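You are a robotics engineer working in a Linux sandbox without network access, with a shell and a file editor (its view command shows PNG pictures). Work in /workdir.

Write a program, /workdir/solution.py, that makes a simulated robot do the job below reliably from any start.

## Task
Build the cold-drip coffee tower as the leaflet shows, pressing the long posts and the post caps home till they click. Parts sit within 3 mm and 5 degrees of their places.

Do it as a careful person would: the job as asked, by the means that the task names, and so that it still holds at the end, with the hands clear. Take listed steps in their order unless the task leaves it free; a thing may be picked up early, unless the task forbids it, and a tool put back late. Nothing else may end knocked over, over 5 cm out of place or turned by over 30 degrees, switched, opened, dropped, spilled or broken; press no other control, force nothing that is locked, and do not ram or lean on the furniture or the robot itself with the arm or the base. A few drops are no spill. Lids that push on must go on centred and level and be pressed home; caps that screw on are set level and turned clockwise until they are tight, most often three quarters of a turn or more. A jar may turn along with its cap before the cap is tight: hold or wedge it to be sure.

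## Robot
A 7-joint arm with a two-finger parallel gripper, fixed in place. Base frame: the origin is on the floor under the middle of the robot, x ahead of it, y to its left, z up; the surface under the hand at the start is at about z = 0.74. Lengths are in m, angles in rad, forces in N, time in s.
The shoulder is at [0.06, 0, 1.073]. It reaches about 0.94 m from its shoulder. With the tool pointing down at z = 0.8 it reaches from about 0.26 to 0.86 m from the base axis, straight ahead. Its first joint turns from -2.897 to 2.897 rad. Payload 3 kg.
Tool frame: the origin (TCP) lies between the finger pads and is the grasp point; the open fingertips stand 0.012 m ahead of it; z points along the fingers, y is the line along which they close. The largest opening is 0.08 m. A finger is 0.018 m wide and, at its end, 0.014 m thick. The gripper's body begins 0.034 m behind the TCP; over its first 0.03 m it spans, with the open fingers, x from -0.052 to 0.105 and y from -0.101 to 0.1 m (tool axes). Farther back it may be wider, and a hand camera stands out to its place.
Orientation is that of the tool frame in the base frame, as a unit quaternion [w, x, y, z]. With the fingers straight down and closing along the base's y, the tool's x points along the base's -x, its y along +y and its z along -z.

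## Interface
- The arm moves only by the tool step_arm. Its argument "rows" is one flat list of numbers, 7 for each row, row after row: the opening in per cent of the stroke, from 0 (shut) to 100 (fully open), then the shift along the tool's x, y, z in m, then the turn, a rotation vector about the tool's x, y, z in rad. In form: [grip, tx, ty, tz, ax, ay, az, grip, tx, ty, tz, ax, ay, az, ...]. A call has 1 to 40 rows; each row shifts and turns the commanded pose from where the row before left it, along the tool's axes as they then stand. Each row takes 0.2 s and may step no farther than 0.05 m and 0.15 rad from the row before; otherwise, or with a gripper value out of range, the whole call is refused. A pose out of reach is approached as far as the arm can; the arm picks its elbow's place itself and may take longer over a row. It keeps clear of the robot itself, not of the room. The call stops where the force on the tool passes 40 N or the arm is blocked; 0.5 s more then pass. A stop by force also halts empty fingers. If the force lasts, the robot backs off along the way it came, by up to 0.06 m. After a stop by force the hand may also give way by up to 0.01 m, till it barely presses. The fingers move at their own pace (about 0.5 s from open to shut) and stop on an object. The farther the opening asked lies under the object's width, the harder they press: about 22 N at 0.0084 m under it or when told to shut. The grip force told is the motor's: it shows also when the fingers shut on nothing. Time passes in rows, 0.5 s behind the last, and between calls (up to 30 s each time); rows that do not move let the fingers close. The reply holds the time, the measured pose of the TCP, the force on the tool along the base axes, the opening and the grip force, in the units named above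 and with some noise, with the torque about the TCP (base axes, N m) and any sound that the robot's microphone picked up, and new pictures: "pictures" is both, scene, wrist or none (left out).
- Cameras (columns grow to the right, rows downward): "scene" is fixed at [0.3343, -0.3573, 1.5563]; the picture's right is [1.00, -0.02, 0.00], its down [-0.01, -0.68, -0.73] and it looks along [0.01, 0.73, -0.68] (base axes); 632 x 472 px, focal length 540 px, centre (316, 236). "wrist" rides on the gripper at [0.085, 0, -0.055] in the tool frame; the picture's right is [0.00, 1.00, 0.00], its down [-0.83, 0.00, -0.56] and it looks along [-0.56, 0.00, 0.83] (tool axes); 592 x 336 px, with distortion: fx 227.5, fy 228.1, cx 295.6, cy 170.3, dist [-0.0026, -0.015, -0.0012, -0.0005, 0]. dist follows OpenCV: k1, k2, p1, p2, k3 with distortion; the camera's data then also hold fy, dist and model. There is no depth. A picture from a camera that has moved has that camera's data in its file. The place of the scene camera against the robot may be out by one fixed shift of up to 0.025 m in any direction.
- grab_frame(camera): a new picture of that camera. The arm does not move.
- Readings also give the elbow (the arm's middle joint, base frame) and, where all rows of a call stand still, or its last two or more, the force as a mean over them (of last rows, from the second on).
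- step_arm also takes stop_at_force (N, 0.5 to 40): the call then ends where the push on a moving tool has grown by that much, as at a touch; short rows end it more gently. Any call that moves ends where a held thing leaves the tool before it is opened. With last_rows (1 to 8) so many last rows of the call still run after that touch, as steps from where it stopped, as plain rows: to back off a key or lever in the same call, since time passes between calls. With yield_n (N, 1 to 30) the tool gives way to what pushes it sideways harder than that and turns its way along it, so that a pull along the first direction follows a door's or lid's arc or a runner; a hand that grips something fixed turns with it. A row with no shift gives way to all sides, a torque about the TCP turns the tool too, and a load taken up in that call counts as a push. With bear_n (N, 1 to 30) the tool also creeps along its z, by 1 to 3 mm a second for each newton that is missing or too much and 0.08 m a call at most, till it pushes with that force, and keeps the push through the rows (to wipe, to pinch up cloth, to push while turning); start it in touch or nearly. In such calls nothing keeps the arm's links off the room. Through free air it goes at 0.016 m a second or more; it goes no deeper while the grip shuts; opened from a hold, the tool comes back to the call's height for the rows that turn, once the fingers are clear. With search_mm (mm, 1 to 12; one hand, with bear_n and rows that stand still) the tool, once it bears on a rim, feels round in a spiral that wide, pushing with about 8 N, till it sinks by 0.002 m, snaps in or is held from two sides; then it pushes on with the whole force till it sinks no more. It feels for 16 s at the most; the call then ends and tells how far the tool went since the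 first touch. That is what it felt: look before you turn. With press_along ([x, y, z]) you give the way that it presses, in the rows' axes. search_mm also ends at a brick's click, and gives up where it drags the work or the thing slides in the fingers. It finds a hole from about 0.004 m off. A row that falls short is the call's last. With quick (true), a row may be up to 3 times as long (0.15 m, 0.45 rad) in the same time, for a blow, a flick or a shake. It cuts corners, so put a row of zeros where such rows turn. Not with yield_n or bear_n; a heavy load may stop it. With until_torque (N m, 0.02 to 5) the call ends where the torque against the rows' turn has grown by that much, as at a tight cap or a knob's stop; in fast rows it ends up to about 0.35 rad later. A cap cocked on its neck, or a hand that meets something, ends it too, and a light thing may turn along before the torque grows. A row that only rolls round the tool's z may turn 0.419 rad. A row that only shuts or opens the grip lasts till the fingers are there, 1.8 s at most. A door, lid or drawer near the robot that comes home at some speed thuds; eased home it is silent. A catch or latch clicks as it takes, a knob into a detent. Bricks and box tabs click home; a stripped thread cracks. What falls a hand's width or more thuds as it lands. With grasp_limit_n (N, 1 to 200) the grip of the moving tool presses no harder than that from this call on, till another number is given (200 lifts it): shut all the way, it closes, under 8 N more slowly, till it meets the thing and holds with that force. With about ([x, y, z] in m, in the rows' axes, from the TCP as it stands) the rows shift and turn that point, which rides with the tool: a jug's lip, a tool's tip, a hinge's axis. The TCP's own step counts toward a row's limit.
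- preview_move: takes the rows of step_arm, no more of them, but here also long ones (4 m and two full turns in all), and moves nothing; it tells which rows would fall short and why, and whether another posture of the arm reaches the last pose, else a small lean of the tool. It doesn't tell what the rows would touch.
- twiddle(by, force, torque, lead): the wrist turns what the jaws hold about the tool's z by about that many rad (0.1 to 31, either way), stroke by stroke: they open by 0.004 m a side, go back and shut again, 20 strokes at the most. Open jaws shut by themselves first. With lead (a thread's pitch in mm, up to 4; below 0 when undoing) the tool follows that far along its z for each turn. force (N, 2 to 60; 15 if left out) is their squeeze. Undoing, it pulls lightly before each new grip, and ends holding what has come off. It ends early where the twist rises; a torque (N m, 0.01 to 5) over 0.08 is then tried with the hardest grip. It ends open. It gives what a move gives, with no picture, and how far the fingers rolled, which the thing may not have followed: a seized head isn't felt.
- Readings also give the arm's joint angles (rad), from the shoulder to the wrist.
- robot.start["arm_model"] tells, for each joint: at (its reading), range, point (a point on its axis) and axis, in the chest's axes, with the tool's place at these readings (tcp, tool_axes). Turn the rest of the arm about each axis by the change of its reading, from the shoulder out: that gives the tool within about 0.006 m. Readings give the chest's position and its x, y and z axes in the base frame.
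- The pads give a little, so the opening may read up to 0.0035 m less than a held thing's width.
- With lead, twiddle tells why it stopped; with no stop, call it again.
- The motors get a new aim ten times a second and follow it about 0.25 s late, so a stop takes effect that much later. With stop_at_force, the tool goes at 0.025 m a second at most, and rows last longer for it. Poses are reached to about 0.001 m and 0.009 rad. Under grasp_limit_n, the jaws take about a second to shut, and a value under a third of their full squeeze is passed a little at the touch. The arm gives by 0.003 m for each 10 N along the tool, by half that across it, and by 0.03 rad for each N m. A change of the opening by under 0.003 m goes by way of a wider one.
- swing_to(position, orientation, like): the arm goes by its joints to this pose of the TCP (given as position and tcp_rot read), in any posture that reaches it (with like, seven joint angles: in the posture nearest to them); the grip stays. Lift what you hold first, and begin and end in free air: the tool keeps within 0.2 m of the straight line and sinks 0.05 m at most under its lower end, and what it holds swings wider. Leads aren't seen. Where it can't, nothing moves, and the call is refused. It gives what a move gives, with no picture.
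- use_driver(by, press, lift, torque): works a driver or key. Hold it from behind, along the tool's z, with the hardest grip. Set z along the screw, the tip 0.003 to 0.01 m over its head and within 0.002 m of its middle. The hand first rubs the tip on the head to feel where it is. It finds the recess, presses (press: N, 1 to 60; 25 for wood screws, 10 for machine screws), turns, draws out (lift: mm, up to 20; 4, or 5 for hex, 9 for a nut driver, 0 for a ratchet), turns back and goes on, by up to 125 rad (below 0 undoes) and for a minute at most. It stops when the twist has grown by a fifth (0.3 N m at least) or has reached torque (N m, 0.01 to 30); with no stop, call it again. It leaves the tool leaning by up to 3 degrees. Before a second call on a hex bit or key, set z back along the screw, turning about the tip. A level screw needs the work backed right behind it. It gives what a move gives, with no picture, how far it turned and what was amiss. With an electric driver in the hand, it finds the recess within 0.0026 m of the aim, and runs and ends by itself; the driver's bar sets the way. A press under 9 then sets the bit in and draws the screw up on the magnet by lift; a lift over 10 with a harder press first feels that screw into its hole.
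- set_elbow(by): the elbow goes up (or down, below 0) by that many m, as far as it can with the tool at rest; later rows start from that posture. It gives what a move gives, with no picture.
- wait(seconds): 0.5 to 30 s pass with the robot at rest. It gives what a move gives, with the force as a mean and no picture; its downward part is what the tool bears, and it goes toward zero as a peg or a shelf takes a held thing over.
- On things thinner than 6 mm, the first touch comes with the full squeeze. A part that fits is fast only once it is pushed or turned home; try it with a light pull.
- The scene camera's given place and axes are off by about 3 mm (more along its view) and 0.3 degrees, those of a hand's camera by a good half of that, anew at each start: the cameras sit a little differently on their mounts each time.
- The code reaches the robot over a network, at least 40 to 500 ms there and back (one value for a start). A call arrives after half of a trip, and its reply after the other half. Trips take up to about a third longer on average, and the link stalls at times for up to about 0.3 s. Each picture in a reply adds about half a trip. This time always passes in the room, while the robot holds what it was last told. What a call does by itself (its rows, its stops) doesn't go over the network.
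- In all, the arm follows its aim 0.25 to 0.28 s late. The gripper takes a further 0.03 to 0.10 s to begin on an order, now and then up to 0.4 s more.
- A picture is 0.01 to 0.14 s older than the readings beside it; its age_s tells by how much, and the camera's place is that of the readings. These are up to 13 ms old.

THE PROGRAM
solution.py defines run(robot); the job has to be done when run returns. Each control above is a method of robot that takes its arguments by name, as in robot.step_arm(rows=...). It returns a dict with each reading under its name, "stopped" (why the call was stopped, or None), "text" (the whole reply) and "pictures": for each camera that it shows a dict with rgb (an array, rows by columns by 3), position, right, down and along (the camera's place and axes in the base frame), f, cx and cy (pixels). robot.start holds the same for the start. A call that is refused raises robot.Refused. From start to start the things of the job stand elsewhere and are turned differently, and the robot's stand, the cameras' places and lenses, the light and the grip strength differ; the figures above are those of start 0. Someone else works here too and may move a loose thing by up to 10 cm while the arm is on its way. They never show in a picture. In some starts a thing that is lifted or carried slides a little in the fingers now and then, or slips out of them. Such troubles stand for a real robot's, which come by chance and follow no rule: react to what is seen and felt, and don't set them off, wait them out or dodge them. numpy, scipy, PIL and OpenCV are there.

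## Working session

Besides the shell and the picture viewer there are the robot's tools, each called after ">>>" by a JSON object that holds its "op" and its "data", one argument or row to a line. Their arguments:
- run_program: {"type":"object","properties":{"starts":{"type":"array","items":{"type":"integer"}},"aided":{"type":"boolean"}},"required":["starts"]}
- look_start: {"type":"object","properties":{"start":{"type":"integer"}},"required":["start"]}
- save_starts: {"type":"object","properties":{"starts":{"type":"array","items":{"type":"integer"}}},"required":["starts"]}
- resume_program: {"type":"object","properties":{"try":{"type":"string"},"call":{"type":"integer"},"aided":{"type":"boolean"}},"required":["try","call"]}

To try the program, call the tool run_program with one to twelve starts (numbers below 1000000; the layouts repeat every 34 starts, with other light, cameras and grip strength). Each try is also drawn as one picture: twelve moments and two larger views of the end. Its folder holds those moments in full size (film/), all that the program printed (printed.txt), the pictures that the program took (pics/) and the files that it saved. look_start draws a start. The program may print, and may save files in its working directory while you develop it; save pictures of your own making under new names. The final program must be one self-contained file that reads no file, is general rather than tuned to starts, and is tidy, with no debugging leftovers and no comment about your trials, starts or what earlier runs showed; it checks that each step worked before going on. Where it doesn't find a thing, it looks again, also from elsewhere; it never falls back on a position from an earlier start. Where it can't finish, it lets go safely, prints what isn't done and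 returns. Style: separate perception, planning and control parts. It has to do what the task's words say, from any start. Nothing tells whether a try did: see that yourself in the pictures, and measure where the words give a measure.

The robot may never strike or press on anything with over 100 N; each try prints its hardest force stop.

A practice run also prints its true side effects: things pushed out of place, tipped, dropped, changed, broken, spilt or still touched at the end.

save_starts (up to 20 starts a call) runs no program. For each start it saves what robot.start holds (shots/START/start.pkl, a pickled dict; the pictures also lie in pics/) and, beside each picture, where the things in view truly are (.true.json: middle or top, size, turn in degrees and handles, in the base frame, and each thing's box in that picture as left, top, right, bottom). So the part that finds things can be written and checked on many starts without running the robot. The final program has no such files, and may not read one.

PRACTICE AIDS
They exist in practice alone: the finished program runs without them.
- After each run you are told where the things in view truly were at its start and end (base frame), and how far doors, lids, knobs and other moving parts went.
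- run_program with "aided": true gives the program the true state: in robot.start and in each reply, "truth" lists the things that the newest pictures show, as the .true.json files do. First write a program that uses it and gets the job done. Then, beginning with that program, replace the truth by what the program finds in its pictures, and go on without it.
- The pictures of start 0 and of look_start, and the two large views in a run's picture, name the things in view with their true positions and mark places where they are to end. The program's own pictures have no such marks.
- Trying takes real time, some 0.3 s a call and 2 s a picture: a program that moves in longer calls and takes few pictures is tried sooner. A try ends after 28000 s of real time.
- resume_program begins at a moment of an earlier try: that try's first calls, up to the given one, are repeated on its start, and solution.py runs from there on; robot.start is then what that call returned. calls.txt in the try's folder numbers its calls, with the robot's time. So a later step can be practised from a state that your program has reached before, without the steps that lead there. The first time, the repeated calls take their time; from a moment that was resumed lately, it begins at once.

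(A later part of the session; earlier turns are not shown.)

```bash
cd /workdir && cat src/d_view.py
```

```text
# ============================================================== perception

class View:
    """A picture with its camera. A hand camera's view also knows the tool's pose and the fingers in it."""

    def __init__(self, picture, tool=None, opening=None, correction=np.zeros(6)):
        left, _, right = np.linalg.svd(np.array([picture['right'], picture['down'], picture['along']]).T)
        self.given = Pose(picture['position'], left @ right)
        self.camera = self.given.nudged(correction)
        self.tool, self.opening = tool, opening
        self.focal = np.array([picture['f'], picture.get('fy', picture['f'])])
        self.middle = np.array([picture['cx'], picture['cy']])
        self.dist = np.array(picture.get('dist', np.zeros(5)), float)
        self.rgb = np.asarray(picture['rgb'])
        self.usable = np.zeros(self.rgb.shape[:2], np.uint8)
        self.usable[3:-3, 3:-3] = 1
        if tool is not None:
            self.mask_fingers()

    @cached_property
    def light(self):
        return cv2.GaussianBlur((np.float32(self.rgb) / 255) ** 1.7, (0, 0), 0.7)

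    @cached_property
    def tint(self):
        """Each pixel's colour against the white of the table."""
        colours = np.float32(self.rgb[self.usable > 0])
        level = colours.sum(1)
        white = np.median(colours[level >= np.percentile(level, 75)], 0)
        ratio = np.log((cv2.GaussianBlur(np.float32(self.rgb), (0, 0), 0.8) + 1) / (white + 1))
        return (ratio @ np.array([[1 / 3, 1, -0.5], [1 / 3, 0, 1], [1 / 3, -1, -0.5]])).astype(np.float32)

    def mask_fingers(self):
        to_camera = self.camera.inverse() @ self.tool
        pad = [(x, y, z) for x in (-10, 10) for y in (0, 16) for z in (-8, 10.5)]
        shank = [(x, y, z) for x in (-12, 12) for y, z in ((8, -4), (17, -4), (12, -22), (29, -22), (12, -40), (29, -40))]
        for side in (-1, 1):
            for piece in (pad, shank):
                corners = (np.array(piece) * MM + [0, self.opening / 2, 0]) * [1, side, 1]
                hull = cv2.convexHull(self.pixels(to_camera(corners)).round().astype(np.int32))
                cv2.fillConvexPoly(self.usable, hull, 0)

    def pixels(self, q):
        """Pixels of points given in the camera's axes. Points far outside the field land outside the picture."""
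        xy = q[..., :2] / np.maximum(q[..., 2:], 1e-3)
        x, y = xy[..., 0], xy[..., 1]
        r = np.minimum(x * x + y * y, 3.0)
        k1, k2, p1, p2, k3 = self.dist
        gain = 1 + r * (k1 + r * (k2 + r * k3))
        inside = x * x + y * y < 3.0
        bent = np.stack([x * gain + inside * (2 * p1 * x * y + p2 * (r + 2 * x * x)),
                         y * gain + inside * (2 * p2 * x * y + p1 * (r + 2 * y * y))], -1)
        return bent * self.focal + self.middle

    def project(self, points):
        return self.pixels(self.camera.inverse()(points))

    def rays(self, pixels):
        matrix = np.array([[self.focal[0], 0, self.middle[0]], [0, self.focal[1], self.middle[1]], [0, 0, 1]])
        xy = cv2.undistortPoints(np.array(pixels, float).reshape(-1, 1, 2), matrix, self.dist)[:, 0]
        return unit(np.c_[xy, np.ones(len(xy))] @ self.camera.R.T)

    def sees(self, pixels):
        return sample(self.usable, pixels, cv2.INTER_NEAREST) > 0


def sample(image, pixels, how=cv2.INTER_LINEAR):
    """The image's values at an array of pixels of any shape."""
    flat = np.clip(pixels.reshape(-1, 2), -1e4, 1e4).astype(np.float32)
    count = len(flat)
    grid = np.resize(flat, (count // 1024 + 1, 1024, 2)) if count else np.zeros((1, 1, 2), np.float32)
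    values = cv2.remap(image, grid, None, how)
    return values.reshape(-1, *image.shape[2:])[:count].reshape(*pixels.shape[:-1], *image.shape[2:])


@dataclass
class Trace:
    """A shape's expected edge points in one view, and where the picture has an edge near each."""
    points: np.ndarray
    normals: np.ndarray
    pixels: np.ndarray
    found: np.ndarray = None
    strength: np.ndarray = None


def outline(view, lathes, in_camera, screens=(), gap=2.5):
    """The visible edge points of lathes that have the given pose in the camera's axes.

    screens are pairs (lathes, pose in the camera's axes) of other things that may stand in front.
    """
    eye = in_camera.inverse().p
    spacing = gap * max(norm(eye - lathes[0].centre - UP * lathes[0].high / 2), 0.06) / view.focal[0]
    points, tangents, outward = (np.vstack(c) for c in zip(*(lathe.edges(eye, spacing) for lathe in lathes)))
    keep = view.sees(view.pixels(in_camera(points)))
    for lathe in lathes:
        keep[keep] = ~lathe.hides(points[keep], eye)
    for others, pose in screens:
        there = pose.inverse()
        for lathe in others:
            keep[keep] = ~lathe.hides((there @ in_camera)(points[keep]), there.p)
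    points, tangents, outward = points[keep], tangents[keep], outward[keep]
    pixels = view.pixels(in_camera(points))
    along = unit(view.pixels(in_camera(points + 1e-4 * tangents)) - pixels)
    normals = np.c_[along[:, 1], -along[:, 0]]
    flip = ((view.pixels(in_camera(points + 1e-4 * outward)) - pixels) * normals).sum(1) < 0
    normals[flip] *= -1
    keep = view.sees(pixels + 2 * normals) & view.sees(pixels - 2 * normals)
    return Trace(points[keep], normals[keep], pixels[keep])


def match_edges(view, trace, reach):
    """Finds the clearest edge across each point of the trace, within reach pixels."""
    steps = np.arange(-reach - 1.5, reach + 1.51, 0.5)
    along = trace.normals[:, ::-1] * [1, -1]
    spots = trace.pixels[:, None] + steps[:, None] * trace.normals[:, None]
    profile = sum(sample(view.light, spots + k * along[:, None], cv2.INTER_CUBIC) for k in (-0.8, 0.8)) / 2
    level = 1.2 * (np.maximum(profile.mean(1, keepdims=True), 0) + 0.03) ** 0.7
    slope = np.linalg.norm((profile[:, 4:] - profile[:, :-4]) / level, axis=2)
    slope *= view.sees(spots[:, 4:]) & view.sees(spots[:, :-4])
    middle, offsets = slope[:, 1:-1], steps[3:-3]
    peak = (middle >= slope[:, :-2]) & (middle > slope[:, 2:]) & (slope[:, :-2] > 0) & (slope[:, 2:] > 0)
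    best = np.argmax(peak * np.sqrt(middle) * np.exp(-0.5 * (offsets / reach) ** 2), 1)
    rows = np.arange(len(best))
    a, b, c = (slope[rows, best + k] for k in range(3))
    offset = offsets[best] + 0.25 * (a - c) / np.minimum(a - 2 * b + c, -1e-9) * peak[rows, best]
    trace.found = trace.pixels + offset[:, None] * trace.normals
    trace.strength = b * peak[rows, best]


FAINT_EDGE = 0.035


@dataclass
class Fit:
    """The parameters found, and for each edge point: its miss in pixels, how that changes with each, and the edge's strength."""
    x: np.ndarray
    miss: np.ndarray
    slopes: np.ndarray
    strength: np.ndarray

    @property
    def count(self):
        return len(self.miss)

    @property
    def support(self):
        """The share of the points that lie on an edge."""
        return np.sum((np.abs(self.miss) < 1.0) & (self.strength > FAINT_EDGE)) / max(self.count, 1)

    def witnesses(self, shift):
        """How many more points speak for the fit than against it, of those that this shift would move."""
        moved = np.clip((np.abs(self.slopes[:, :3] @ shift) - 0.15) / 0.4, 0, 1)
        return moved @ (np.exp(-(self.miss ** 2)) * np.clip((self.strength - 0.02) / 0.1, 0, 1) - 0.3)


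def fit_edges(sightings, sigma, reaches):
    """Finds the parameters for which modelled edges lie on the pictures' edges.

    A sighting is (view, lathes, placing, screens); placing(x) is the lathes' pose in the camera's axes.
    sigma is the spread expected of each parameter. Near the end one more is fitted: how far out the edges look.
    """
    sigma = np.append(sigma, 0.5)
    x = np.zeros(len(sigma))

    def misses(x):
        return np.concatenate([((view.pixels(placing(x[:-1])(t.points)) - t.found) * t.normals).sum(1) + x[-1]
                               for (view, _, placing, _), t in zip(sightings, traces)])

    for reach in reaches:
        traces = [outline(view, lathes, placing(x[:-1]), screens) for view, lathes, placing, screens in sightings]
        if sum(len(t.points) for t in traces) < 8:
            return Fit(x[:-1], np.zeros(0), np.zeros((0, len(x))), np.zeros(0))
        for (view, *_), trace in zip(sightings, traces):
            trace.pixels += x[-1] * trace.normals
            match_edges(view, trace, reach)
        strength = np.concatenate([t.strength for t in traces])
        trust = np.clip((strength - FAINT_EDGE) / 0.15, 0, 1)
        miss = misses(x)
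        slopes = np.array([(misses(x + 1e-3 * step) - miss) / 1e-3 for step in np.diag(sigma)]).T
        slopes[:, -1] *= reach <= 3
        move = np.zeros(len(x))
        for scale in np.geomspace(reach, max(0.25 * reach, 0.45), 5):
            weight = trust / (1 + ((miss + slopes @ move) / scale) ** 2) ** 2
            normal = slopes.T @ (weight[:, None] * slopes) + np.eye(len(x))
            move = -np.linalg.solve(normal, slopes.T @ (weight * miss) + x / sigma)
        x = x + move * sigma
    return Fit(x[:-1], miss + slopes @ move, slopes / sigma, strength)
```

```bash
cd /workdir && cat src/e_find.py
```

```text
def likeness(tints, tint):
    """How well colours agree with a tint, from 0 to 1. Dark and strong colours vary more."""
    chroma = 0.03 + 0.025 * abs(tint[0]) + 0.15 * abs(tint[1])
    spread = np.float32([0.12 + 0.2 * abs(tint[0]), chroma, 0.8 * chroma])
    return np.exp(((tints - np.float32(tint)) / spread) ** 2 @ np.float32([-0.5] * 3))


class Chart:
    """Several views laid onto level planes over one square of the table, to find the parts standing there."""
    CELL = 2 * MM

    def __init__(self, views, middle, half, ground=TABLE):
        self.views, self.ground = views, ground
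        self.size = 4 * int(half / self.CELL / 2)
        self.corner = flat(middle) - (self.size - 1) / 2 * self.CELL * np.array([1, 1, 0])

    def laid(self, height, images):
        """The weighted sum of one image for each view, laid onto the plane at that height, and the sum of the weights.

        images(view, lay) gives that image; lay carries one of the view's own onto the plane.
        """
        steps = (np.arange(self.size // 4) * 4 + 1.5) * self.CELL
        x, y = np.meshgrid(steps, steps)
        points = self.corner + np.dstack([x, y, 0 * x + self.ground + height * MM])
        total, cover = 0, 0
        for view in self.views:
            pixels = view.project(points).clip(-1e4, 1e4).astype(np.float32)
            steep = (unit(view.camera.p - points)[..., 2].clip(0) ** 3).astype(np.float32)
            pixels, steep = (cv2.resize(coarse, (self.size, self.size)) for coarse in (pixels, steep))
            weight = steep * cv2.erode(cv2.remap(view.usable, pixels, None, cv2.INTER_NEAREST), None)
            total = total + weight * images(view, lambda image: cv2.remap(image, pixels, None, cv2.INTER_LINEAR))
            cover = cover + weight
        return total, cover

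    def offsets(self, radius):
        steps = np.arange(-int(radius * MM / self.CELL) - 3, int(radius * MM / self.CELL) + 4) * self.CELL / MM
        return (steps[None] + 1j * steps[:, None]).astype(np.complex64)

    def roundness(self, radius, height):
        """How well the edges on a plane lie along a circle round each cell."""
        def directions(view, lay):
            light = lay(view.tint[..., 0])
            u, v = cv2.Sobel(light, cv2.CV_32F, 1, 0), cv2.Sobel(light, cv2.CV_32F, 0, 1)
            return np.array([u * u - v * v, 2 * u * v]) / (u * u + v * v + 0.03)

        edges, cover = self.laid(height, directions)
        offsets = self.offsets(radius)
        ring = np.exp(-0.5 * ((np.abs(offsets) - radius) / 1.5) ** 2)
        ring /= ring.sum()
        turned = ring * np.exp(2j * np.angle(offsets))
        agreement = cv2.filter2D(edges[0], -1, turned.real.copy()) + cv2.filter2D(edges[1], -1, turned.imag.copy())
        return agreement.clip(0) / (cv2.filter2D(cover, -1, ring) + 0.1)

    def coloured(self, inner, outer, height, tint):
        """How well a ring-shaped area round each cell has that tint."""
        alike, cover = self.laid(height, lambda view, lay: lay(likeness(view.tint, tint)))
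        distance = np.abs(self.offsets(outer))
        area = ((distance >= inner) & (distance <= outer)).astype(np.float32)
        area /= area.sum()
        return cv2.filter2D(alike, -1, area).clip(0) / (cv2.filter2D(cover, -1, area) + 0.05)

    def colour(self, kind):
        return np.prod([self.coloured(inner, outer, height + kind.raised, tint)
                        for inner, outer, height, tint in kind.patches], 0) ** (1 / len(kind.patches))

    def point(self, row, column):
        return self.corner + [column * self.CELL, row * self.CELL, self.ground]

    def table_points(self, parts):
        """Points (x, y, z, distance to the edge) of the table: between the parts, and beside them where it is seen bare."""
        white, cover = self.laid(0, lambda view, lay: lay(np.float32(np.abs(view.tint / [0.35, 0.1, 0.1]).max(2) < 1)))
        cells = np.int32([(point - self.corner)[:2] / self.CELL for part in parts for point in part.pose(part.kind.hull(8))])
        among = cv2.fillConvexPoly(np.zeros(white.shape, np.uint8), cv2.convexHull(cells), 1) > 0
        beside = (ndimage.distance_transform_edt(~among) * self.CELL < 0.13) & (white > 0.7 * cover + 0.05)
        inset = ndimage.distance_transform_edt(among | beside) * self.CELL
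        regions = ndimage.label(inset > 0.02)[0]
        rows, columns = 8 * np.array(np.nonzero((regions == np.bincount(regions[regions > 0]).argmax())[::8, ::8]))
        return np.array([(*self.point(row, column), inset[row, column]) for row, column in zip(rows, columns)])

    def guesses(self, kind, most):
        """The likeliest places of a kind on the table, the best first, each with its share of the usual score."""
        shape = np.mean([self.roundness(radius, height) for radius, height in kind.rings], 0)
        score = shape * self.colour(kind) / kind.usual
        rows, columns = np.nonzero((score == ndimage.maximum_filter(score, 9)) & (score > 0.3))
        best = np.argsort(-score[rows, columns])[:most]
        return [(self.point(rows[i], columns[i]), float(score[rows[i], columns[i]])) for i in best]

    def rack_guesses(self, slots, most):
        """The likeliest poses of a rack in which these slots (kind, u, v) are filled."""
        maps = {kind: np.sqrt(self.colour(kind)) for kind in {kind for kind, _, _ in slots}}
        guesses = []
        for yaw in np.arange(0, 360, 2) * DEG:
            cells = np.round(standing((0, 0, 0), yaw)([(u, v, 0) for _, u, v in slots]) * MM / self.CELL).astype(int)
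            score = sum(np.roll(maps[kind], (-y, -x), (0, 1)) for (kind, _, _), (x, y, _) in zip(slots, cells))
            guesses.append((score.max(), standing(self.point(*np.unravel_index(score.argmax(), score.shape)), yaw)))
        scores = np.array([score for score, _ in guesses])
        best = np.argsort(-scores * (scores == ndimage.maximum_filter1d(scores, 9, mode='wrap')))[:most]
        return [guesses[i][1] for i in best]


def best_views(views, part, most):
    """The views that show a part whole and from nearest."""
    rim = [part.kind.radius * heading(angle) + z * UP for angle in range(6) for z in (0, part.kind.height)]
    merits = [view.sees(view.project(part.pose(rim))).mean() ** 2 / norm(view.camera.p - part.pose.p) for view in views]
    return [views[i] for i in np.argsort(merits)[::-1][:most] if merits[i] > 0]


def with_sockets(views, part):
    """A base or shelf, turned about its axis to where its three sockets break the wood's colour."""
    angles = np.arange(120) * 3 * DEG
    circle = part.pose(part.kind.height * UP + norm(SOCKETS[0]) * MM * np.array([heading(a) for a in angles]))
    total = np.zeros(len(angles))
    for view in views:
        pixels = view.project(circle)
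        tints = sample(view.tint, pixels)
        odd = np.linalg.norm(tints - np.median(tints, 0), axis=1).clip(0, 0.6) * view.sees(pixels)
        total += ndimage.gaussian_filter1d(odd, 1, mode='wrap') - ndimage.gaussian_filter1d(odd, 4, mode='wrap')
    return Part(part.kind, part.pose @ standing((0, 0, 0), angles[np.argmax(total.reshape(3, -1).sum(0))]))


def screens_for(view, part, others):
    """The other parts that may hide some of this one, each with its pose in the camera's axes."""
    to_camera = view.camera.inverse()
    middles = [other.middle - view.camera.p for other in [part, *others]]
    widths = [np.arctan2(np.hypot(other.kind.radius, other.kind.height / 2), 0.8 * norm(middle))
              for other, middle in zip([part, *others], middles)]
    return [(other.kind.lathes, to_camera @ other.pose) for other, middle, width in zip(others, middles[1:], widths[1:])
            if other is not part and unit(middle) @ unit(middles[0]) > np.cos(width + widths[0])]


def locate(views, parts, others=(), spread=4 * MM, swivel=0.0, reaches=(6, 4, 3, 2, 1.5)):
    """Shifts and turns the parts together, level, until they match the views. Returns that motion and the fit."""
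    pivot = standing(np.mean([part.pose.p for part in parts], 0))

    def motion(x):
        return pivot.nudged([x[0], x[1], 0, 0, 0, x[2]]) @ pivot.inverse()

    def placing(view, part):
        return lambda x: view.camera.inverse() @ motion(x) @ part.pose

    sightings = [(view, part.kind.lathes, placing(view, part), screens_for(view, part, [*parts, *others]))
                 for view in views for part in parts]
    fit = fit_edges(sightings, [spread, spread, swivel + 1e-6], reaches)
    return motion(fit.x), fit


def locate_freely(views, part, others, spread, tilt, reaches):
    """Shifts and tilts a part every way until it matches the views. Returns it in its new pose, and the fit."""
    half = Pose(UP * part.kind.height / 2)

    def pose(x):
        return (part.pose @ half).nudged(x) @ half.inverse()

    def placing(view):
        return lambda x: view.camera.inverse() @ pose(x)

    fit = fit_edges([(view, part.kind.lathes, placing(view), screens_for(view, part, others)) for view in views],
                    [spread] * 3 + [tilt, tilt, 0.05 if part.kind is SHELF else 1e-6], reaches)
    return Part(part.kind, pose(fit.x)), fit


def overlaps(part, others):
    return any(norm(flat(part.pose.p - other.pose.p)) < part.kind.radius + other.kind.radius - 6 * MM for other in others)


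def identify(chart, wanted, known):
    """As many of the wanted kinds as can be found standing on the table, apart from the parts already known."""
    candidates = []
    for kind in dict.fromkeys(wanted):
        for point, score in chart.guesses(kind, wanted.count(kind) + 8):
            part = Part(kind, standing(point))
            views = best_views(chart.views, part, 4)
            if views and not overlaps(part, known):
                turns = kind in (BASE, SHELF)
                part = with_sockets(views, part) if turns else part
                motion, fit = locate(views, [part], known, swivel=0.05 * turns, reaches=(3, 2, 1.5))
                if fit.support > 0.55:
                    candidates.append((fit.support + 0.3 * min(score, 1), Part(kind, motion @ part.pose)))
    found = []
    for merit, part in sorted(candidates, key=lambda candidate: -candidate[0]):
        taken = sum(other.kind is part.kind for other in found)
        if merit > 0.85 and taken < wanted.count(part.kind) and not overlaps(part, found):
            found.append(part)
    return found


def identify_rack(chart, slots, known):
    """The pose of the rack with these slots filled, or None."""
    best, support = None, 0.6
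    for rack in chart.rack_guesses(slots, 3):
        parts = racked(rack, slots)
        views = best_views(chart.views, parts[len(parts) // 2], 4)
        if views and not any(overlaps(part, known) for part in parts):
            motion, fit = locate(views, parts, known, swivel=0.04, reaches=(4, 3, 2, 1.5))
            if fit.support > support:
                best, support = motion @ rack, fit.support
    return best


def squared_up(kind, grasp):
    """A round part's pose in the tool's axes once the fingers have closed on it: midway between them, and along them."""
    if kind is SHELF:
        return grasp
    held_at = grasp(UP * grasp.inverse().p[2])
    turn = swing_between(grasp.axis, unit(grasp.axis * [1, 0, 1]))
    return Pose(held_at * [1, 0, 1] + turn @ (grasp.p - held_at), turn @ grasp.R)


FIRM_GRASP = [1 * MM, 1 * MM, 0.2 * MM, 0.006, 0.006]
LOOSE_GRASP = [3 * MM, 3 * MM, 5 * MM, 0.04, 0.04]


def fit_in_hand(view, kind, grasp, spread, reaches):
    tool = view.camera.inverse() @ view.tool
    axes = Pose(R=grasp.R)

    def moved(x):
        return axes.nudged(x) @ axes.inverse() @ grasp

    fit = fit_edges([(view, kind.lathes, lambda x: tool @ moved(x), ())],
                    [*spread, 0.02 if kind is SHELF else 1e-6], reaches)
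    return moved(fit.x), fit


def slide_in_hand(view, kind, grasp):
    """The shift, in the tool's axes, by which the view shows a held part to have slid down in the fingers."""
    down = unit(view.tool.R.T @ -UP * [1, 0, 1])
    held_at = UP * grasp.inverse().p[2]

    def tried(slide, spread):
        pose, fit = fit_in_hand(view, kind, grasp.shifted(slide * down), spread, (7, 5, 3, 2, 1.5))
        slide = (pose(held_at) - grasp(held_at)) @ down
        return fit.witnesses(grasp.R.T @ down * MM) - 0.1 * abs(slide) / MM, slide

    merit, slide = max(tried(slide * MM, [1 * MM, 1 * MM, 1.5 * MM, 0.015, 0.015]) for slide in range(0, 30, 3))
    return slide * down * (merit > 2.2 + 1.05 * tried(0.0, FIRM_GRASP)[0])


def locate_in_hand(view, kind, grasp):
    """Where a held part is in the tool's axes, starting from the grasp last known."""
    grasp = grasp.shifted(slide_in_hand(view, kind, grasp))
    firm, firm_fit = fit_in_hand(view, kind, grasp, FIRM_GRASP, (6, 4, 3, 2, 1.5))
    loose, loose_fit = fit_in_hand(view, kind, grasp, LOOSE_GRASP, (20, 14, 10, 7, 5, 3, 2, 1.5))
    return loose if loose_fit.support > firm_fit.support + 0.1 else firm


def calibrate(views, base):
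    """Finds how the hand camera really sits, from views of the base from all sides. Returns that and the base's pose."""
    def pose(x):
        return base.pose.nudged([x[0], x[1], 0, 0, 0, x[2]])

    def placing(view):
        return lambda x: view.given.nudged(x[3:]).inverse() @ pose(x)

    fit = fit_edges([(view, BASE.lathes, placing(view), ()) for view in views],
                    [4 * MM, 4 * MM, 0.05] + [3 * MM] * 3 + [0.005] * 3, (6, 4, 3, 2, 1.5, 1.5))
    return fit.x[3:], pose(fit.x), fit


def standing_points(first, second):
    """Points of the room, from corners that two nearby views have in common."""
    before, after = (view.rgb.mean(2).astype(np.uint8) for view in (first, second))
    corners = cv2.goodFeaturesToTrack(before, 800, 0.02, 4, mask=cv2.erode(first.usable, np.ones((13, 13))))
    if corners is None:
        return np.zeros((0, 3))
    rays = first.rays(corners)
    guess = second.project(first.camera.p + 0.3 * rays).astype(np.float32)[:, None]
    tracking = dict(winSize=(13, 13), maxLevel=2, flags=cv2.OPTFLOW_USE_INITIAL_FLOW)
    there, tracked, _ = cv2.calcOpticalFlowPyrLK(before, after, corners, guess.copy(), **tracking)
    back = cv2.calcOpticalFlowPyrLK(after, before, there, there - (guess - corners), **tracking)[0]
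    others = second.rays(there)
    normal = np.cross(rays, others)
    depth = (np.cross(second.camera.p - first.camera.p, others) * normal).sum(1) / ((normal ** 2).sum(1) + 1e-12)
    points = first.camera.p + depth[:, None] * rays
    sound = (tracked[:, 0] > 0) & second.sees(there[:, 0]) & (np.linalg.norm(back - corners, axis=2)[:, 0] < 0.5)
    return points[sound & (depth > 0.05) & (np.linalg.norm(second.project(points) - there[:, 0], axis=1) < 0.7)]


def clutter_in(pairs, parts):
    """Whatever else stands up from the table, such as the leaflet, as thin columns (x, y, top, radius)."""
    points = np.vstack([standing_points(*pair) for pair in pairs])
    keep = (points[:, 2] > TABLE + 0.02) & (points[:, 2] < TABLE + 0.3)
    for part in parts:
        keep &= np.hypot(*(points - part.pose.p)[:, :2].T) > part.kind.radius + 0.025
    points = points[keep]
    points = points[(np.linalg.norm(points[:, None] - points, axis=2) < 0.03).sum(1) > 4]
    points = points[np.argsort(-points[:, 2])]
    points = points[np.unique(np.round(points[:, :2] / 0.02), axis=0, return_index=True)[1]]
    return np.c_[points, np.full(len(points), 0.012)]


def evidence(view, kind, known):
    """For each pixel, from -1 to 1: whether it shows a part of this kind that is not yet known.

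    That goes by colour. On the flat top of a wooden disc, a wooden part is told by its shading.
    """
    def covered(solids):
        mask = np.zeros(view.usable.shape, np.uint8)
        for points in map(view.camera.inverse(), solids):
            if points[:, 2].min() > 0.01:
                cv2.fillConvexPoly(mask, cv2.convexHull(view.pixels(points).clip(-1e4, 1e4).astype(np.int32)), 1)
        return mask

    def ring(part, radius, centre=(0, 0, 0)):
        return part.pose([(centre + radius * heading(angle)) * MM + part.kind.height * UP for angle in np.arange(24) * 15 * DEG])

    def hulls(parts):
        return cv2.dilate(covered(part.pose(part.kind.hull(12)) for part in parts), None, iterations=3) > 0

    alike = cv2.dilate(np.max([likeness(view.tint, tint) for tint in kind.tints], 0), None, iterations=1 + (kind is NEEDLE))
    signs = np.clip(3 * alike - 1, -1, 1)
    same = [part for part in known if part.kind.tints & kind.tints]
    discs = [part for part in same if part.kind in (BASE, SHELF)]
    shown = np.where(hulls(same), 0, np.where(hulls(known), signs.clip(0), signs))
    slopes = np.hypot(*np.gradient(cv2.GaussianBlur(view.tint[..., 0], (0, 0), 1.0)))
    shaded = np.minimum(signs, np.clip(cv2.GaussianBlur(slopes, (0, 0), 1.5) / 0.02 - 1, -0.3, 1))
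    for disc in discs:
        inner = disc.kind.rings[1][0]
        rims = covered([ring(disc, inner + 6), *(ring(disc, 10, socket) for socket in SOCKETS)])
        hidden = hulls(part for part in same if part is not disc and part.pose(UP * part.kind.height)[2] > disc.middle[2] + 0.01)
        shown = np.where((cv2.erode(covered([ring(disc, 80)]) & ~rims, None, iterations=2) > 0) & ~hidden, shaded, shown)
        shown = np.where((covered([ring(disc, inner - 10)]) > 0) & ~hidden, signs.clip(-0.3), shown)
    return (shown * view.usable).astype(np.float32)


def directions(spacing):
    """Unit vectors all round, about that many rad apart, among them the level and the upright ones."""
    leans = np.linspace(0, np.pi, 2 * int(np.ceil(np.pi / 2 / spacing)) + 1)
    return np.array([np.sin(lean) * heading(angle) + np.cos(lean) * UP for lean in leans
                     for angle in np.linspace(0, 2 * np.pi, int(2 * np.pi * np.sin(lean) / spacing) + 1, endpoint=False)])


def stray_guesses(views, kind, known, middle, half, ceiling):
    """Poses of any lean in which a part of this kind would fill space that has its colour from all sides, the best first."""
    cell = max(4 * MM, half / 100)
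    corner = flat(middle) + [-half, -half, TABLE + cell / 2]
    size = np.array([2 * half, 2 * half, ceiling - TABLE]) // cell
    cells = corner + cell * np.moveaxis(np.indices(size.astype(int), dtype=np.float32), 0, -1)
    total, count = 0, 0
    for view in views:
        pixels = view.project(cells)
        total, count = total + sample(evidence(view, kind, known), pixels), count + view.sees(pixels)
    cloud = total / (count + 1)

    half_axis = UP * kind.height / 2
    body = kind.hull(6) - half_axis
    body = body[np.hypot(*body.T[:2]) > kind.radius / 2] * [0.7, 0.7, 0.85]
    if kind.height > 2.2 * kind.radius:
        body = np.vstack([body, np.linspace(-0.9, 0.9, 12)[:, None] * half_axis])
    extent = max(kind.radius, kind.height / 2)
    smooth = ndimage.uniform_filter(cloud.clip(0), 2 * int(0.6 * kind.radius / cell) + 1, mode='nearest').ravel()
    centres = cells.reshape(-1, 3)[np.argsort(-smooth)[:3000]]
    guesses = []
    for axis in directions(min(0.012 / extent, 0.5)):
        turned = pointing((0, 0, 0), axis)
        index = np.clip((centres[:, None] + turned(body) - corner) / cell + 0.5, 0, size - 1).astype(int)
        scores = cloud[index[..., 0], index[..., 1], index[..., 2]].mean(1)
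        gap = centres[:, 2] + turned(kind.hull(8) - half_axis)[:, 2].min() - TABLE
        scores = np.where(gap > -cell, scores - 0.1 * np.tanh(gap / 0.02), -1)
        for _ in range(3):
            best = scores.argmax()
            guesses.append((scores[best], centres[best], axis))
            scores[np.linalg.norm(centres - centres[best], axis=1) < 0.03] = -1
    chosen = []
    for score, centre, axis in sorted(guesses, key=lambda guess: -guess[0]):
        if score > 0.05 and len(chosen) < 90 and sum(norm(centre - other) < 0.03 for other, _ in chosen) < 40:
            chosen.append((centre, axis))
    return [pointing(centre - axis * kind.height / 2, axis) for centre, axis in chosen if kind is not SHELF or axis[2] > 0]


def head_shows(views, needle):
    """How well the views show brass all over the needle's head, which its edges alone hardly tell from its tip."""
    head = needle.pose([(5 * heading(angle) + z * UP) * MM for angle in range(6) for z in (112, 117, 122)])
    tints = np.vstack([np.zeros((1, 3)), *(sample(view.tint, view.project(head)) for view in views)])
    return np.clip(tints[:, 2] / BRASS[2], 0, 1).mean()


def levelled(part):
    """The part set exactly upright, and on the table, where it is as good as so."""
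    if part.pose.lean > max(2 * DEG, 3 * MM / max(part.kind.radius, part.kind.height)):
        return part
    pose = standing(part.pose.p, part.pose.yaw)
    return Part(part.kind, at_height(pose, TABLE) if part.kind.stands and pose.p[2] < TABLE + 3 * MM else pose)


def find_astray(views, kind, known, guesses):
    """The part of that kind that the views show near one of the guessed poses, or None."""
    def refined(part, most, *limits):
        seen = best_views(views, part, most)
        part, fit = locate_freely(seen, with_sockets(seen, part) if kind is SHELF else part, known, *limits)
        twin = any(other.kind is kind and norm(other.middle - part.middle) < 0.01 for other in known)
        support = fit.support * fit.count / (fit.count + 8) * (not twin)
        return support + (head_shows(seen, part) if kind is NEEDLE else 0.06 * part.upright), support, part

    rough = sorted((refined(Part(kind, pose), 3, 8 * MM, 0.15, (10, 6, 3, 2)) for pose in guesses), key=lambda fit: -fit[0])
    fine = [refined(part, 6, 3 * MM, 0.06, (5, 3, 2, 1.5, 1.5)) for _, _, part in rough[:6]]
    _, support, part = max(fine, key=lambda fit: fit[0], default=(0, 0, None))
    return levelled(part) if support > 0.55 else None


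def poses_near(part):
    """Poses that are easily mistaken for that of a part: a little to each side, end for end, and for a cap any way up."""
    poses = [part.pose.shifted(shift * 3.5 * MM) for shift in np.vstack([0 * UP, np.eye(3), -np.eye(3)])]
    if part.kind is CAP:
        return poses + [pointing(part.middle - CAP.height / 2 * axis, axis) for axis in directions(0.8)]
    reverse = part.pose.nudged([0, 0, part.kind.height, np.pi, 0, 0])
    return poses + [reverse.shifted(shift * MM * reverse.axis) for shift in (-12, 0, 12) if part.kind is not SHELF]


class Bench:
    """What is known to be on the table: the loose parts, the tower from its base up, and other things."""

    def __init__(self):
        self.loose, self.tower = [], []
        self.rack, self.slots = None, list(RACK_SLOTS)
        self.clutter = np.zeros((0, 4))
        self.spots = np.zeros((0, 4))   # points of the table, each with its distance to the edge
        self.shunned = []               # poses of the tool at which something went wrong
        self.staged = []                # where the hand has put parts that were badly placed
        self.doubted = []               # parts that have to be found afresh, as they were last known

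    @property
    def parts(self):
        return self.tower + self.loose

    def missing(self):
        return [kind for kind in KINDS for _ in range(kind.count - sum(part.kind is kind for part in self.parts))]

    def is_staged(self, part):
        return any(norm(flat(part.middle - point)) < 0.04 for point in self.staged)

    def add(self, part):
        self.loose.append(part)
        if part.slot and part.slot not in self.slots:
            self.slots.append(part.slot)

    def remove(self, part):
        self.loose.remove(part)
        self.slots = [slot for slot in self.slots if slot != part.slot]

    def move_tower(self, motion):
        for part in self.tower:
            part.pose = motion @ part.pose

    def take_in(self, chart):
        """Adds the missing parts that stand in the chart, in the rack or on the table. Returns those on the table."""
        if len(self.slots) > 1 and not any(part.slot for part in self.loose):
            rack = identify_rack(chart, self.slots, self.parts)
            if rack:
                self.rack, self.loose = rack, self.loose + racked(rack, self.slots)
        found = identify(chart, [kind for kind in self.missing() if not kind.raised], self.parts)
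        self.loose += found
        return found

    def homes(self, kind):
        """Parts of this kind as they would stand in the empty slots of the rack."""
        empty = [slot for slot in RACK_SLOTS if slot[0] is kind and all(part.slot != slot for part in self.loose)]
        return racked(self.rack, empty) if self.rack else []

    def open_seats(self, kind):
        return [seat for step in steps_left(self.tower)[:1] if step.kind is kind for seat in seats(step, self.tower)]

    def stray(self, views, kind, middle, half):
        """A missing part of this kind that the views show in any pose, or None."""
        ceiling = max(part.middle[2] for part in self.tower) + 0.12
        guesses = self.open_seats(kind) + [part.pose for part in self.homes(kind) + self.doubted if part.kind is kind]
        return find_astray(views, kind, self.parts, guesses + stray_guesses(views, kind, self.parts, middle, half, ceiling))

    def take_back(self, part):
        """Adds a part that was astray: to the tower or the rack if it has fallen into a place there."""
        if any(sits_at(part, seat) for seat in self.open_seats(part.kind)):
            self.tower.append(part)
        else:
            self.add(next((home for home in self.homes(part.kind) if sits_at(part, home.pose)), part))

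    def check(self, views, place):
        """Forgets the parts near a place that are gone, and those that lie there or stand right at it, to be found afresh.

        Of the tower, only the uncovered parts count.
        """
        uncovered = [part for part in self.tower[1:] if not any(
            other.pose.p[2] > part.pose.p[2] + 5 * MM and norm(flat(other.pose.p - part.pose.p)) < other.kind.radius
            for other in self.tower)]
        self.doubted = [part for part in self.loose
                        if not part.slot and norm(flat(part.middle - place)) < (0.04 if part.upright else 0.12)]
        self.loose = [part for part in self.loose if part not in self.doubted]
        for part in self.loose + uncovered:
            if norm(flat(part.middle - place)) < 0.2:
                motion, fit = locate(best_views(views, part, 4), [part], self.parts + self.doubted,
                                     swivel=0.03 * (part.kind is SHELF))
                if part in uncovered:
                    if fit.count > 40 and fit.support < 0.35:
                        self.tower.remove(part)
                elif fit.support > 0.5:
                    part.pose = motion @ part.pose
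                elif fit.count > 20:
                    self.loose.remove(part)

    def follow_tower(self, views):
        """Finds the tower again, wherever it has been pushed, by its topmost disc. Tells whether it did."""
        disc = [part for part in self.tower if part.kind in (BASE, SHELF)][-1]
        motions = [Pose()]
        for point, _ in Chart(views, disc.pose.p, 0.25, disc.pose.p[2]).guesses(disc.kind, 2):
            yaw = with_sockets(views, Part(disc.kind, standing(point))).pose.yaw
            motions += [standing(point, yaw + turn * DEG) @ disc.pose.inverse() for turn in (0, 120, 240)]
        best, support = None, 0.45
        for motion in motions:
            parts = [Part(part.kind, motion @ part.pose) for part in self.tower]
            further, fit = locate(best_views(views, parts[0], 3), parts, swivel=0.04)
            if fit.support > support:
                best, support = further @ motion, fit.support + 0.02
        if best:
            self.move_tower(best)
        return best is not None
```

```bash
cd /workdir && sed -n 1,330p src/f_plan.py
```

```text
# ============================================================== planning

SHOULDER = np.array([0.06, 0.0, 1.073])
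UPPER_ARM, FOREARM = 0.3266, 0.3928
SHORTEST_REACH, LONGEST_REACH = 0.213, 0.712   # from the shoulder to the wrist
ELBOW_ROOM = 0.01
WRIST_TURN = (-100 * DEG, 195 * DEG)
FINGERTIP, FINGER_HALF_WIDTH = 12 * MM, 9 * MM
HAND_CAMERA = np.array([0.085, 0, -0.055])
SIDES = (20, -95, 135)   # turns of the hand, in degrees, that show a thing from all round


def polar(radius, angle, z):
    return flat(SHOULDER) + radius * heading(angle) + z * UP


def azimuth(point):
    return float(np.arctan2(point[1] - SHOULDER[1], point[0] - SHOULDER[0]))


def outreach(point):
    return norm(flat(point - SHOULDER))


def attitude(tool):
    """The hand's yaw, counted from straight away from the shoulder, and its pitch."""
    yaw = np.arctan2(-tool.R[0, 1], tool.R[1, 1])
    middle = np.mean(WRIST_TURN)
    return middle + wrap(yaw - azimuth(tool.p) - middle), float(np.arcsin(tool.axis @ heading(yaw)))


@lru_cache(maxsize=256)
def arm_joints(tool):
    """Where the wrist and the elbow are, with the elbow up, and the wrist's hinge, which points to the arm's left."""
    behind = tool.p - 0.207 * tool.axis
    hinge = left = heading(azimuth(behind) + np.pi / 2)
    for _ in range(3):
        wrist = behind - 0.088 * unit(cross(tool.axis, hinge))
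        span, line = min(norm(wrist - SHOULDER), LONGEST_REACH), unit(wrist - SHOULDER)
        along = (UPPER_ARM ** 2 - FOREARM ** 2 + span ** 2) / (2 * span)
        elbow = SHOULDER + along * line + np.sqrt(max(UPPER_ARM ** 2 - along ** 2, 0)) * unit(UP - line * line[2])
        hinge = cross(unit(wrist - elbow), tool.axis)
        hinge = unit(hinge * np.sign(hinge @ left) + 0.1 * left)
    return wrist, elbow, hinge


def wrist_bend(tool):
    """The sine of the angle from the forearm down to the hand."""
    wrist, elbow, hinge = arm_joints(tool)
    return cross(unit(wrist - elbow), tool.axis) @ hinge


def straightness(tool):
    """Above zero where a slanted hand comes so nearly into line with the forearm that the wrist may flip over."""
    return max(0.45 - wrist_bend(tool), 0) * min(np.hypot(*tool.axis[:2]) / 0.35, 1)


def elbow_room(tool):
    """How much nearer to the shoulder the wrist could come, at this pose and all the way up from it."""
    wrist = arm_joints(tool)[0]
    return np.hypot(outreach(wrist), max(wrist[2] - SHOULDER[2], 0)) - SHORTEST_REACH


def headroom(tool):
    """How far the arm can raise the tool from this pose; below zero if it has to be lower, or cannot be taken."""
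    wrist = arm_joints(tool)[0]
    across, up = outreach(wrist), wrist[2] - SHOULDER[2]
    if wrist_bend(tool) < -0.25 or not 0.13 < across < LONGEST_REACH or elbow_room(tool) < 0:
        return -1.0
    half = np.sqrt(LONGEST_REACH ** 2 - across ** 2)
    return half - up if up > -half else -1.0


def lattice(xs, ys, zs, radius=0):
    return np.array([(x, y, z, radius) for x in xs for y in ys for z in zs]) * MM


# The hand as balls (x, y, z, radius) in the tool's axes: body, black box, camera, bracket and last link.
HAND = np.vstack([lattice((-20, 0, 20), np.linspace(-101, 101, 19), (-34,)),
                  lattice((-24, 24), np.linspace(-101, 101, 9), (-65, -95)),
                  lattice((-52, -36), (-16, 0, 16), (-43, -78)),
                  lattice((72, 88, 105), (-12, 0, 12), (-47, -78)),
                  lattice((50,), (0,), (-85,), 12),
                  lattice((0,), (0,), (-140, -175, -210, -245), 52)])
# The wrist and the forearm as balls (toward the elbow, along the wrist's hinge, radius).
LIMB = np.array([(0, -5, 58), (0, 35, 58), (0, 78, 58), (60, 85, 52), (120, 75, 55), (180, 35, 68), (250, 0, 75)]) * MM


def fingers(opening):
    return np.vstack([lattice((-9, 9), side * (opening / MM / 2 + np.array(thickness)), (z,))
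                      for side in (-1, 1) for z, thickness in ((12, (0, 14)), (-6, (17,)), (-22, (26,)))])


def carried(kind, grasp):
    """A held part as balls in the tool's axes. grasp is the part's pose in those axes."""
    rim = np.array([0 * UP] + [kind.radius * heading(angle) for angle in np.arange(16) * np.pi / 8])
    points = np.vstack([rim, rim[::2] + kind.height * UP, np.linspace(0, kind.height, 6)[:, None] * UP])
    return np.c_[grasp(points), np.zeros(len(points))]


def placed(balls, tool):
    return np.hstack([tool(balls[:, :3]), balls[:, 3:]])


def robot_balls(tool):
    """The hand, the wrist and the forearm as balls in the room."""
    wrist, elbow, hinge = arm_joints(tool)
    limb = wrist + LIMB[:, :2] @ [unit(elbow - wrist), hinge]
    return np.vstack([placed(HAND, tool), np.c_[limb, LIMB[:, 2]]])


def columns_of(parts):
    """Parts as upright columns (x, y, top, radius) that enclose them."""
    columns = [np.zeros((0, 4))]
    for part in parts:
        corners = part.kind.corners
        if part.pose.lean < 2 * DEG:
            rings = [(r, z) for r, z in corners if np.sum((corners[:, 0] >= r) & (corners[:, 1] >= z)) == 1]
        else:
            rings = [*corners, *((corners[:, 0].max(), z) for z in np.arange(0.02, part.kind.height - 0.02, 0.012))]
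        columns.append([(*(part.pose(UP * z) + r * np.sin(part.pose.lean) * UP), r) for r, z in rings])
    return np.vstack(columns)


def obstacles(bench, without=None):
    """Everything on the table as columns."""
    columns = [columns_of([part for part in bench.parts if part is not without]), bench.clutter]
    if bench.rack:
        columns.append(np.c_[bench.rack(RACK_TOP[:, :3] * MM), RACK_TOP[:, 3] * MM])
    return np.vstack(columns)


def gaps(balls, columns):
    """For each ball and column: how far the ball's middle is beside the column, and how far above it."""
    return (cdist(balls[:, :2], columns[:, :2]) - columns[:, 3]).clip(0), balls[:, 2:3] - columns[:, 2]


def clearances(balls, columns):
    beside, above = gaps(balls, columns)
    return (np.sqrt(beside ** 2 + above.clip(0) ** 2) - balls[:, 3:]).min(0)


def rise_needed(balls, columns, margin):
    beside, above = gaps(balls, columns)
    bulge = (balls[:, 3:] + margin) ** 2 - beside ** 2
    return float(np.max(np.sqrt(bulge[bulge > 0]) - above[bulge > 0], initial=0))


SAG = 5 * MM   # more room under a load, which may slide down in the fingers
BULGES = sorted([*product((0, 0.05, -0.05, 0.1, -0.1), repeat=2), (0.2, 0.2)], key=norm)


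def sweep(start, goal, early, late):
    """Poses from start to goal, level with the lower of the two, on a curve that bulges toward the robot early and late."""
    (turn, pitch), (last_turn, last_pitch) = attitude(start), attitude(goal)
    chord = flat(goal.p - start.p)
    length = norm(chord) + norm([early, late])
    count = int(max(length / 0.025, abs(last_turn - turn) / 0.12, abs(last_pitch - pitch) / 0.1)) + 3
    inward = unit(np.cross(UP, chord))
    inward *= np.sign(inward @ (SHOULDER - start.p))
    poses = []
    for share in np.linspace(0, 1, count)[1:-1]:
        point = start.p + share * chord + (early + share * (late - early)) * np.sin(np.pi * share) * inward
        radius = max(outreach(point), min(0.32, outreach(start.p), outreach(goal.p)))
        pose = Pose(polar(radius, azimuth(point), min(start.p[2], goal.p[2])),
                    hand_down(azimuth(point) + turn + share * (last_turn - turn), pitch + share * (last_pitch - pitch)))
        poses.append(pose.shifted(max(ELBOW_ROOM - elbow_room(pose), 0) * heading(azimuth(point))))
    return [start, *poses, goal]


def route(start, goal, columns, load, low):
    """Poses that lead from start to goal, round or over everything; None if the arm cannot go high enough.

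    load is what hangs under the hand, as balls in the tool's axes. A low route climbs only where it has to, so that
    a part that slips does not fall far; any other stays at its greatest height all the way.
    """
    for margin in (0.035, 0.02):
        options = []
        for bulge in BULGES:
            poses = sweep(start, goal, *bulge)
            needed = np.array([pose.p[2] + max(rise_needed(robot_balls(pose), columns, margin),
                                               rise_needed(placed(load, pose.shifted(-SAG * UP)), columns, 0.02 if low else margin))
                               for pose in poses])
            lowest = ndimage.maximum_filter1d(needed, 3)
            wanted = np.maximum(lowest, [pose.p[2] + 0.45 * straightness(pose) for pose in poses])
            ceiling = wanted + [headroom(at_height(pose, z)) for pose, z in zip(poses, wanted)]
            apart = np.abs(np.subtract.outer(range(len(poses)), range(len(poses))))
            heights = np.minimum((wanted - low * 0.03 * apart).max(1), ceiling)
            if np.all(heights >= lowest - 5 * MM):
                options.append((heights.max() + heights.mean() + 0.5 * norm(bulge), poses, heights))
                if not low or heights.max() < max(needed[0], needed[-1]) + 0.03:
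                    break
        if options:
            _, poses, heights = min(options, key=lambda option: option[0])
            return [at_height(pose, z) for pose, z in zip(poses, heights)] + [goal]
    return None


@dataclass
class Grip:
    """How the hand stands when it holds a part. With a skew, a lying part swivels by that angle as the fingers close."""
    yaw: float
    pitch: float
    hold: Hold
    skew: float = 0.0

    @property
    def depth(self):
        """How far the fingers reach under the tool's origin."""
        return FINGERTIP * np.cos(self.pitch) + FINGER_HALF_WIDTH * abs(np.sin(self.pitch))

    @property
    def width(self):
        return self.hold.width * MM

    @property
    def slant_cost(self):
        return (self.pitch / (20 * DEG)) ** 2 + abs(self.skew) / (3 * DEG)

    def opening(self, gap):
        """The opening that leaves this gap on either side of the part."""
        return self.width / np.cos(self.skew) + 2 * FINGERTIP * abs(np.tan(self.skew)) + 2 * gap

    def on(self, part):
        """The tool's pose for this grip on a part. The fingers stay clear of what it rests on."""
        R, axis = hand_down(self.yaw, self.pitch), part.pose.axis
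        lift = self.hold.height * MM - FINGERTIP * R[:, 2] @ axis + FINGER_HALF_WIDTH * abs(R[:, 0] @ axis)
        point = part.pose(lift * UP) + self.hold.offset * MM * R[:, 1]
        floor = max(TABLE, part.lowest, point[2] - part.kind.radius / max(np.sin(part.pose.lean), 0.01))
        return Pose(point + max(floor + 2 * MM + self.depth - point[2], 0) * UP, R)

    def grasp(self, part):
        """The pose that the part will have in the tool's axes."""
        return squared_up(part.kind, self.on(part).inverse() @ part.pose)


YAWS = np.arange(36) * 10 * DEG
PITCHES = np.array([0, 10, -10, 20, -20, 27, -27, 34, -34, 42, -42]) * DEG
SLANTS, STEEPEST = np.arange(-180, 180, 4) * DEG, 66 * DEG
SKEWS = np.array([12, -12, 24, -24, 36, -36, 48, -48]) * DEG
RELEASE_GAP, HOVER, LIFT = 4 * MM, 12 * MM, 30 * MM
UNDER_SHELF = TABLE + 0.16
EASY = 24   # the cost up to which a fallen part is set upright straight away


def jaw_gap(part):
    """The room between a part and each finger on the way down. Fallen parts tend to lie close to other things."""
    return 9 * MM if part.upright else 4.5 * MM


def grips_for(pose, slant, hold, skew=0.0):
    """The grips in which the fingers close level, and meet a part in this pose at that slant to its axis."""
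    if np.sin(pose.lean) < np.sin(UPRIGHT):
        options = [] if skew else [(pose.yaw + YAWS, wrap(slant - np.pi * (pose.axis[2] < 0)))]
    else:
        toward = np.arctan2(pose.axis[1], pose.axis[0]) + skew
        options = [([toward], wrap(slant - pose.lean)), ([toward + np.pi], wrap(slant + pose.lean))]
    return [Grip(yaw, pitch, hold, skew) for yaws, pitch in options if abs(pitch) < STEEPEST for yaw in yaws]


def grip_choices(part, level):
    """The slants, holds and skews worth trying on a part; level says that it is upright and is to stay so."""
    if level:
        return list(product(PITCHES, part.kind.holds, [0.0]))
    holds = part.kind.holds + part.kind.spare
    return [*product(SLANTS, holds, [0.0]), *product(SLANTS[::3], [hold for hold in holds if hold.width < 25], SKEWS)]


def can_slide(part, pose, others):
    """Whether a lying part can slide or swing to this pose without running into anything."""
    spine = np.array([(0, 0, z, part.kind.radius) for z in np.linspace(0, part.kind.height, 12)])
    before, *after = (clearances(placed(spine, between(part.pose, pose, share)), others) for share in (0, 0.5, 1))
    return np.all(np.min(after, 0) > np.minimum(before - 3 * MM, 0))


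def way_out(part, tower):
    """The level shift, along its own length, that takes a fallen part out from under the tower's shelves."""
    if part.upright or not any(other.kind is SHELF and other.pose.p[2] > part.middle[2] for other in tower):
        return 0 * UP
    spine = flat(part.pose(np.linspace(0, part.kind.height, 12)[:, None] * UP) - tower[0].pose.p)
    outward = unit(flat(part.pose.axis))
    outward *= np.sign(outward @ spine.mean(0))
    if np.linalg.norm(spine, axis=1).min() > SHELF.radius + part.kind.radius + 2 * MM:
        return 0 * UP
    return next((length * outward for length in np.arange(0, 0.3, 0.005)
                 if np.linalg.norm(spine + length * outward, axis=1).min() > SHELF.radius + part.kind.radius + 0.012), 0 * UP)


def grip_cost(part, grip, others, gap, rise, shunned=()):
    """How awkward and how tight a grip on a part is; infinite if it cannot be had.

    The hand has to be able to rise that far from it, and then far enough to take the part over its neighbours.
    shunned are poses of the tool at which something went wrong before.
    """
    tool = grip.on(part)
    turn = attitude(tool)[0]
    if not WRIST_TURN[0] <= turn <= WRIST_TURN[1] or headroom(tool) < rise or elbow_room(tool) < ELBOW_ROOM:
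        return np.inf
    body, tips = robot_balls(tool), placed(fingers(grip.opening(gap)), tool.shifted(5 * MM * UP))
    beside_part = placed(body, part.pose.inverse())
    beside_part[:, 2] = np.where(beside_part[:, 2] < 0, part.kind.height - beside_part[:, 2], beside_part[:, 2])
    play = 10 * MM * min(abs(grip.pitch), 0.4)
    clear = np.concatenate([np.minimum(clearances(body, others) - play, clearances(tips, others)),
                            clearances(beside_part, columns_of([Part(part.kind, Pose())])) - play,
                            [(body[:, 2] - body[:, 3]).min() - TABLE - play]])
    if clear.min() < 2 * MM or grip.skew and not can_slide(part, tool @ grip.grasp(part), others):
        return np.inf
    load = placed(carried(part.kind, grip.grasp(part)), tool)
    if headroom(tool) < rise_needed(np.vstack([body, load]) if all(clearances(load, others) > 0) else body, others, 0.02):
        return np.inf
    tight = 8 * np.sort(np.exp(-clear / (7 * MM)))[-5:].sum()
    stretched = np.exp((norm(arm_joints(tool)[0] - SHOULDER) - LONGEST_REACH) / 0.01)
    tried = sum(6 * np.exp(-(norm(pose.p - tool.p) / 0.06) ** 2 - (norm(pose.R - tool.R) / 0.6) ** 2) for pose in shunned)
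    lever = 25 * norm(flat(tool.p - part.middle)) * (not part.upright)
    return tight + stretched + tried + lever + (turn / np.pi) ** 2 + 40 * straightness(tool) + grip.slant_cost


@dataclass
class Transfer:
    """A part, where it is to go, the grips at both ends, and the tool's way between them."""
    part: Part
    goal: Pose
    take: Grip
    put: Grip
    cost: float
    path: list
```

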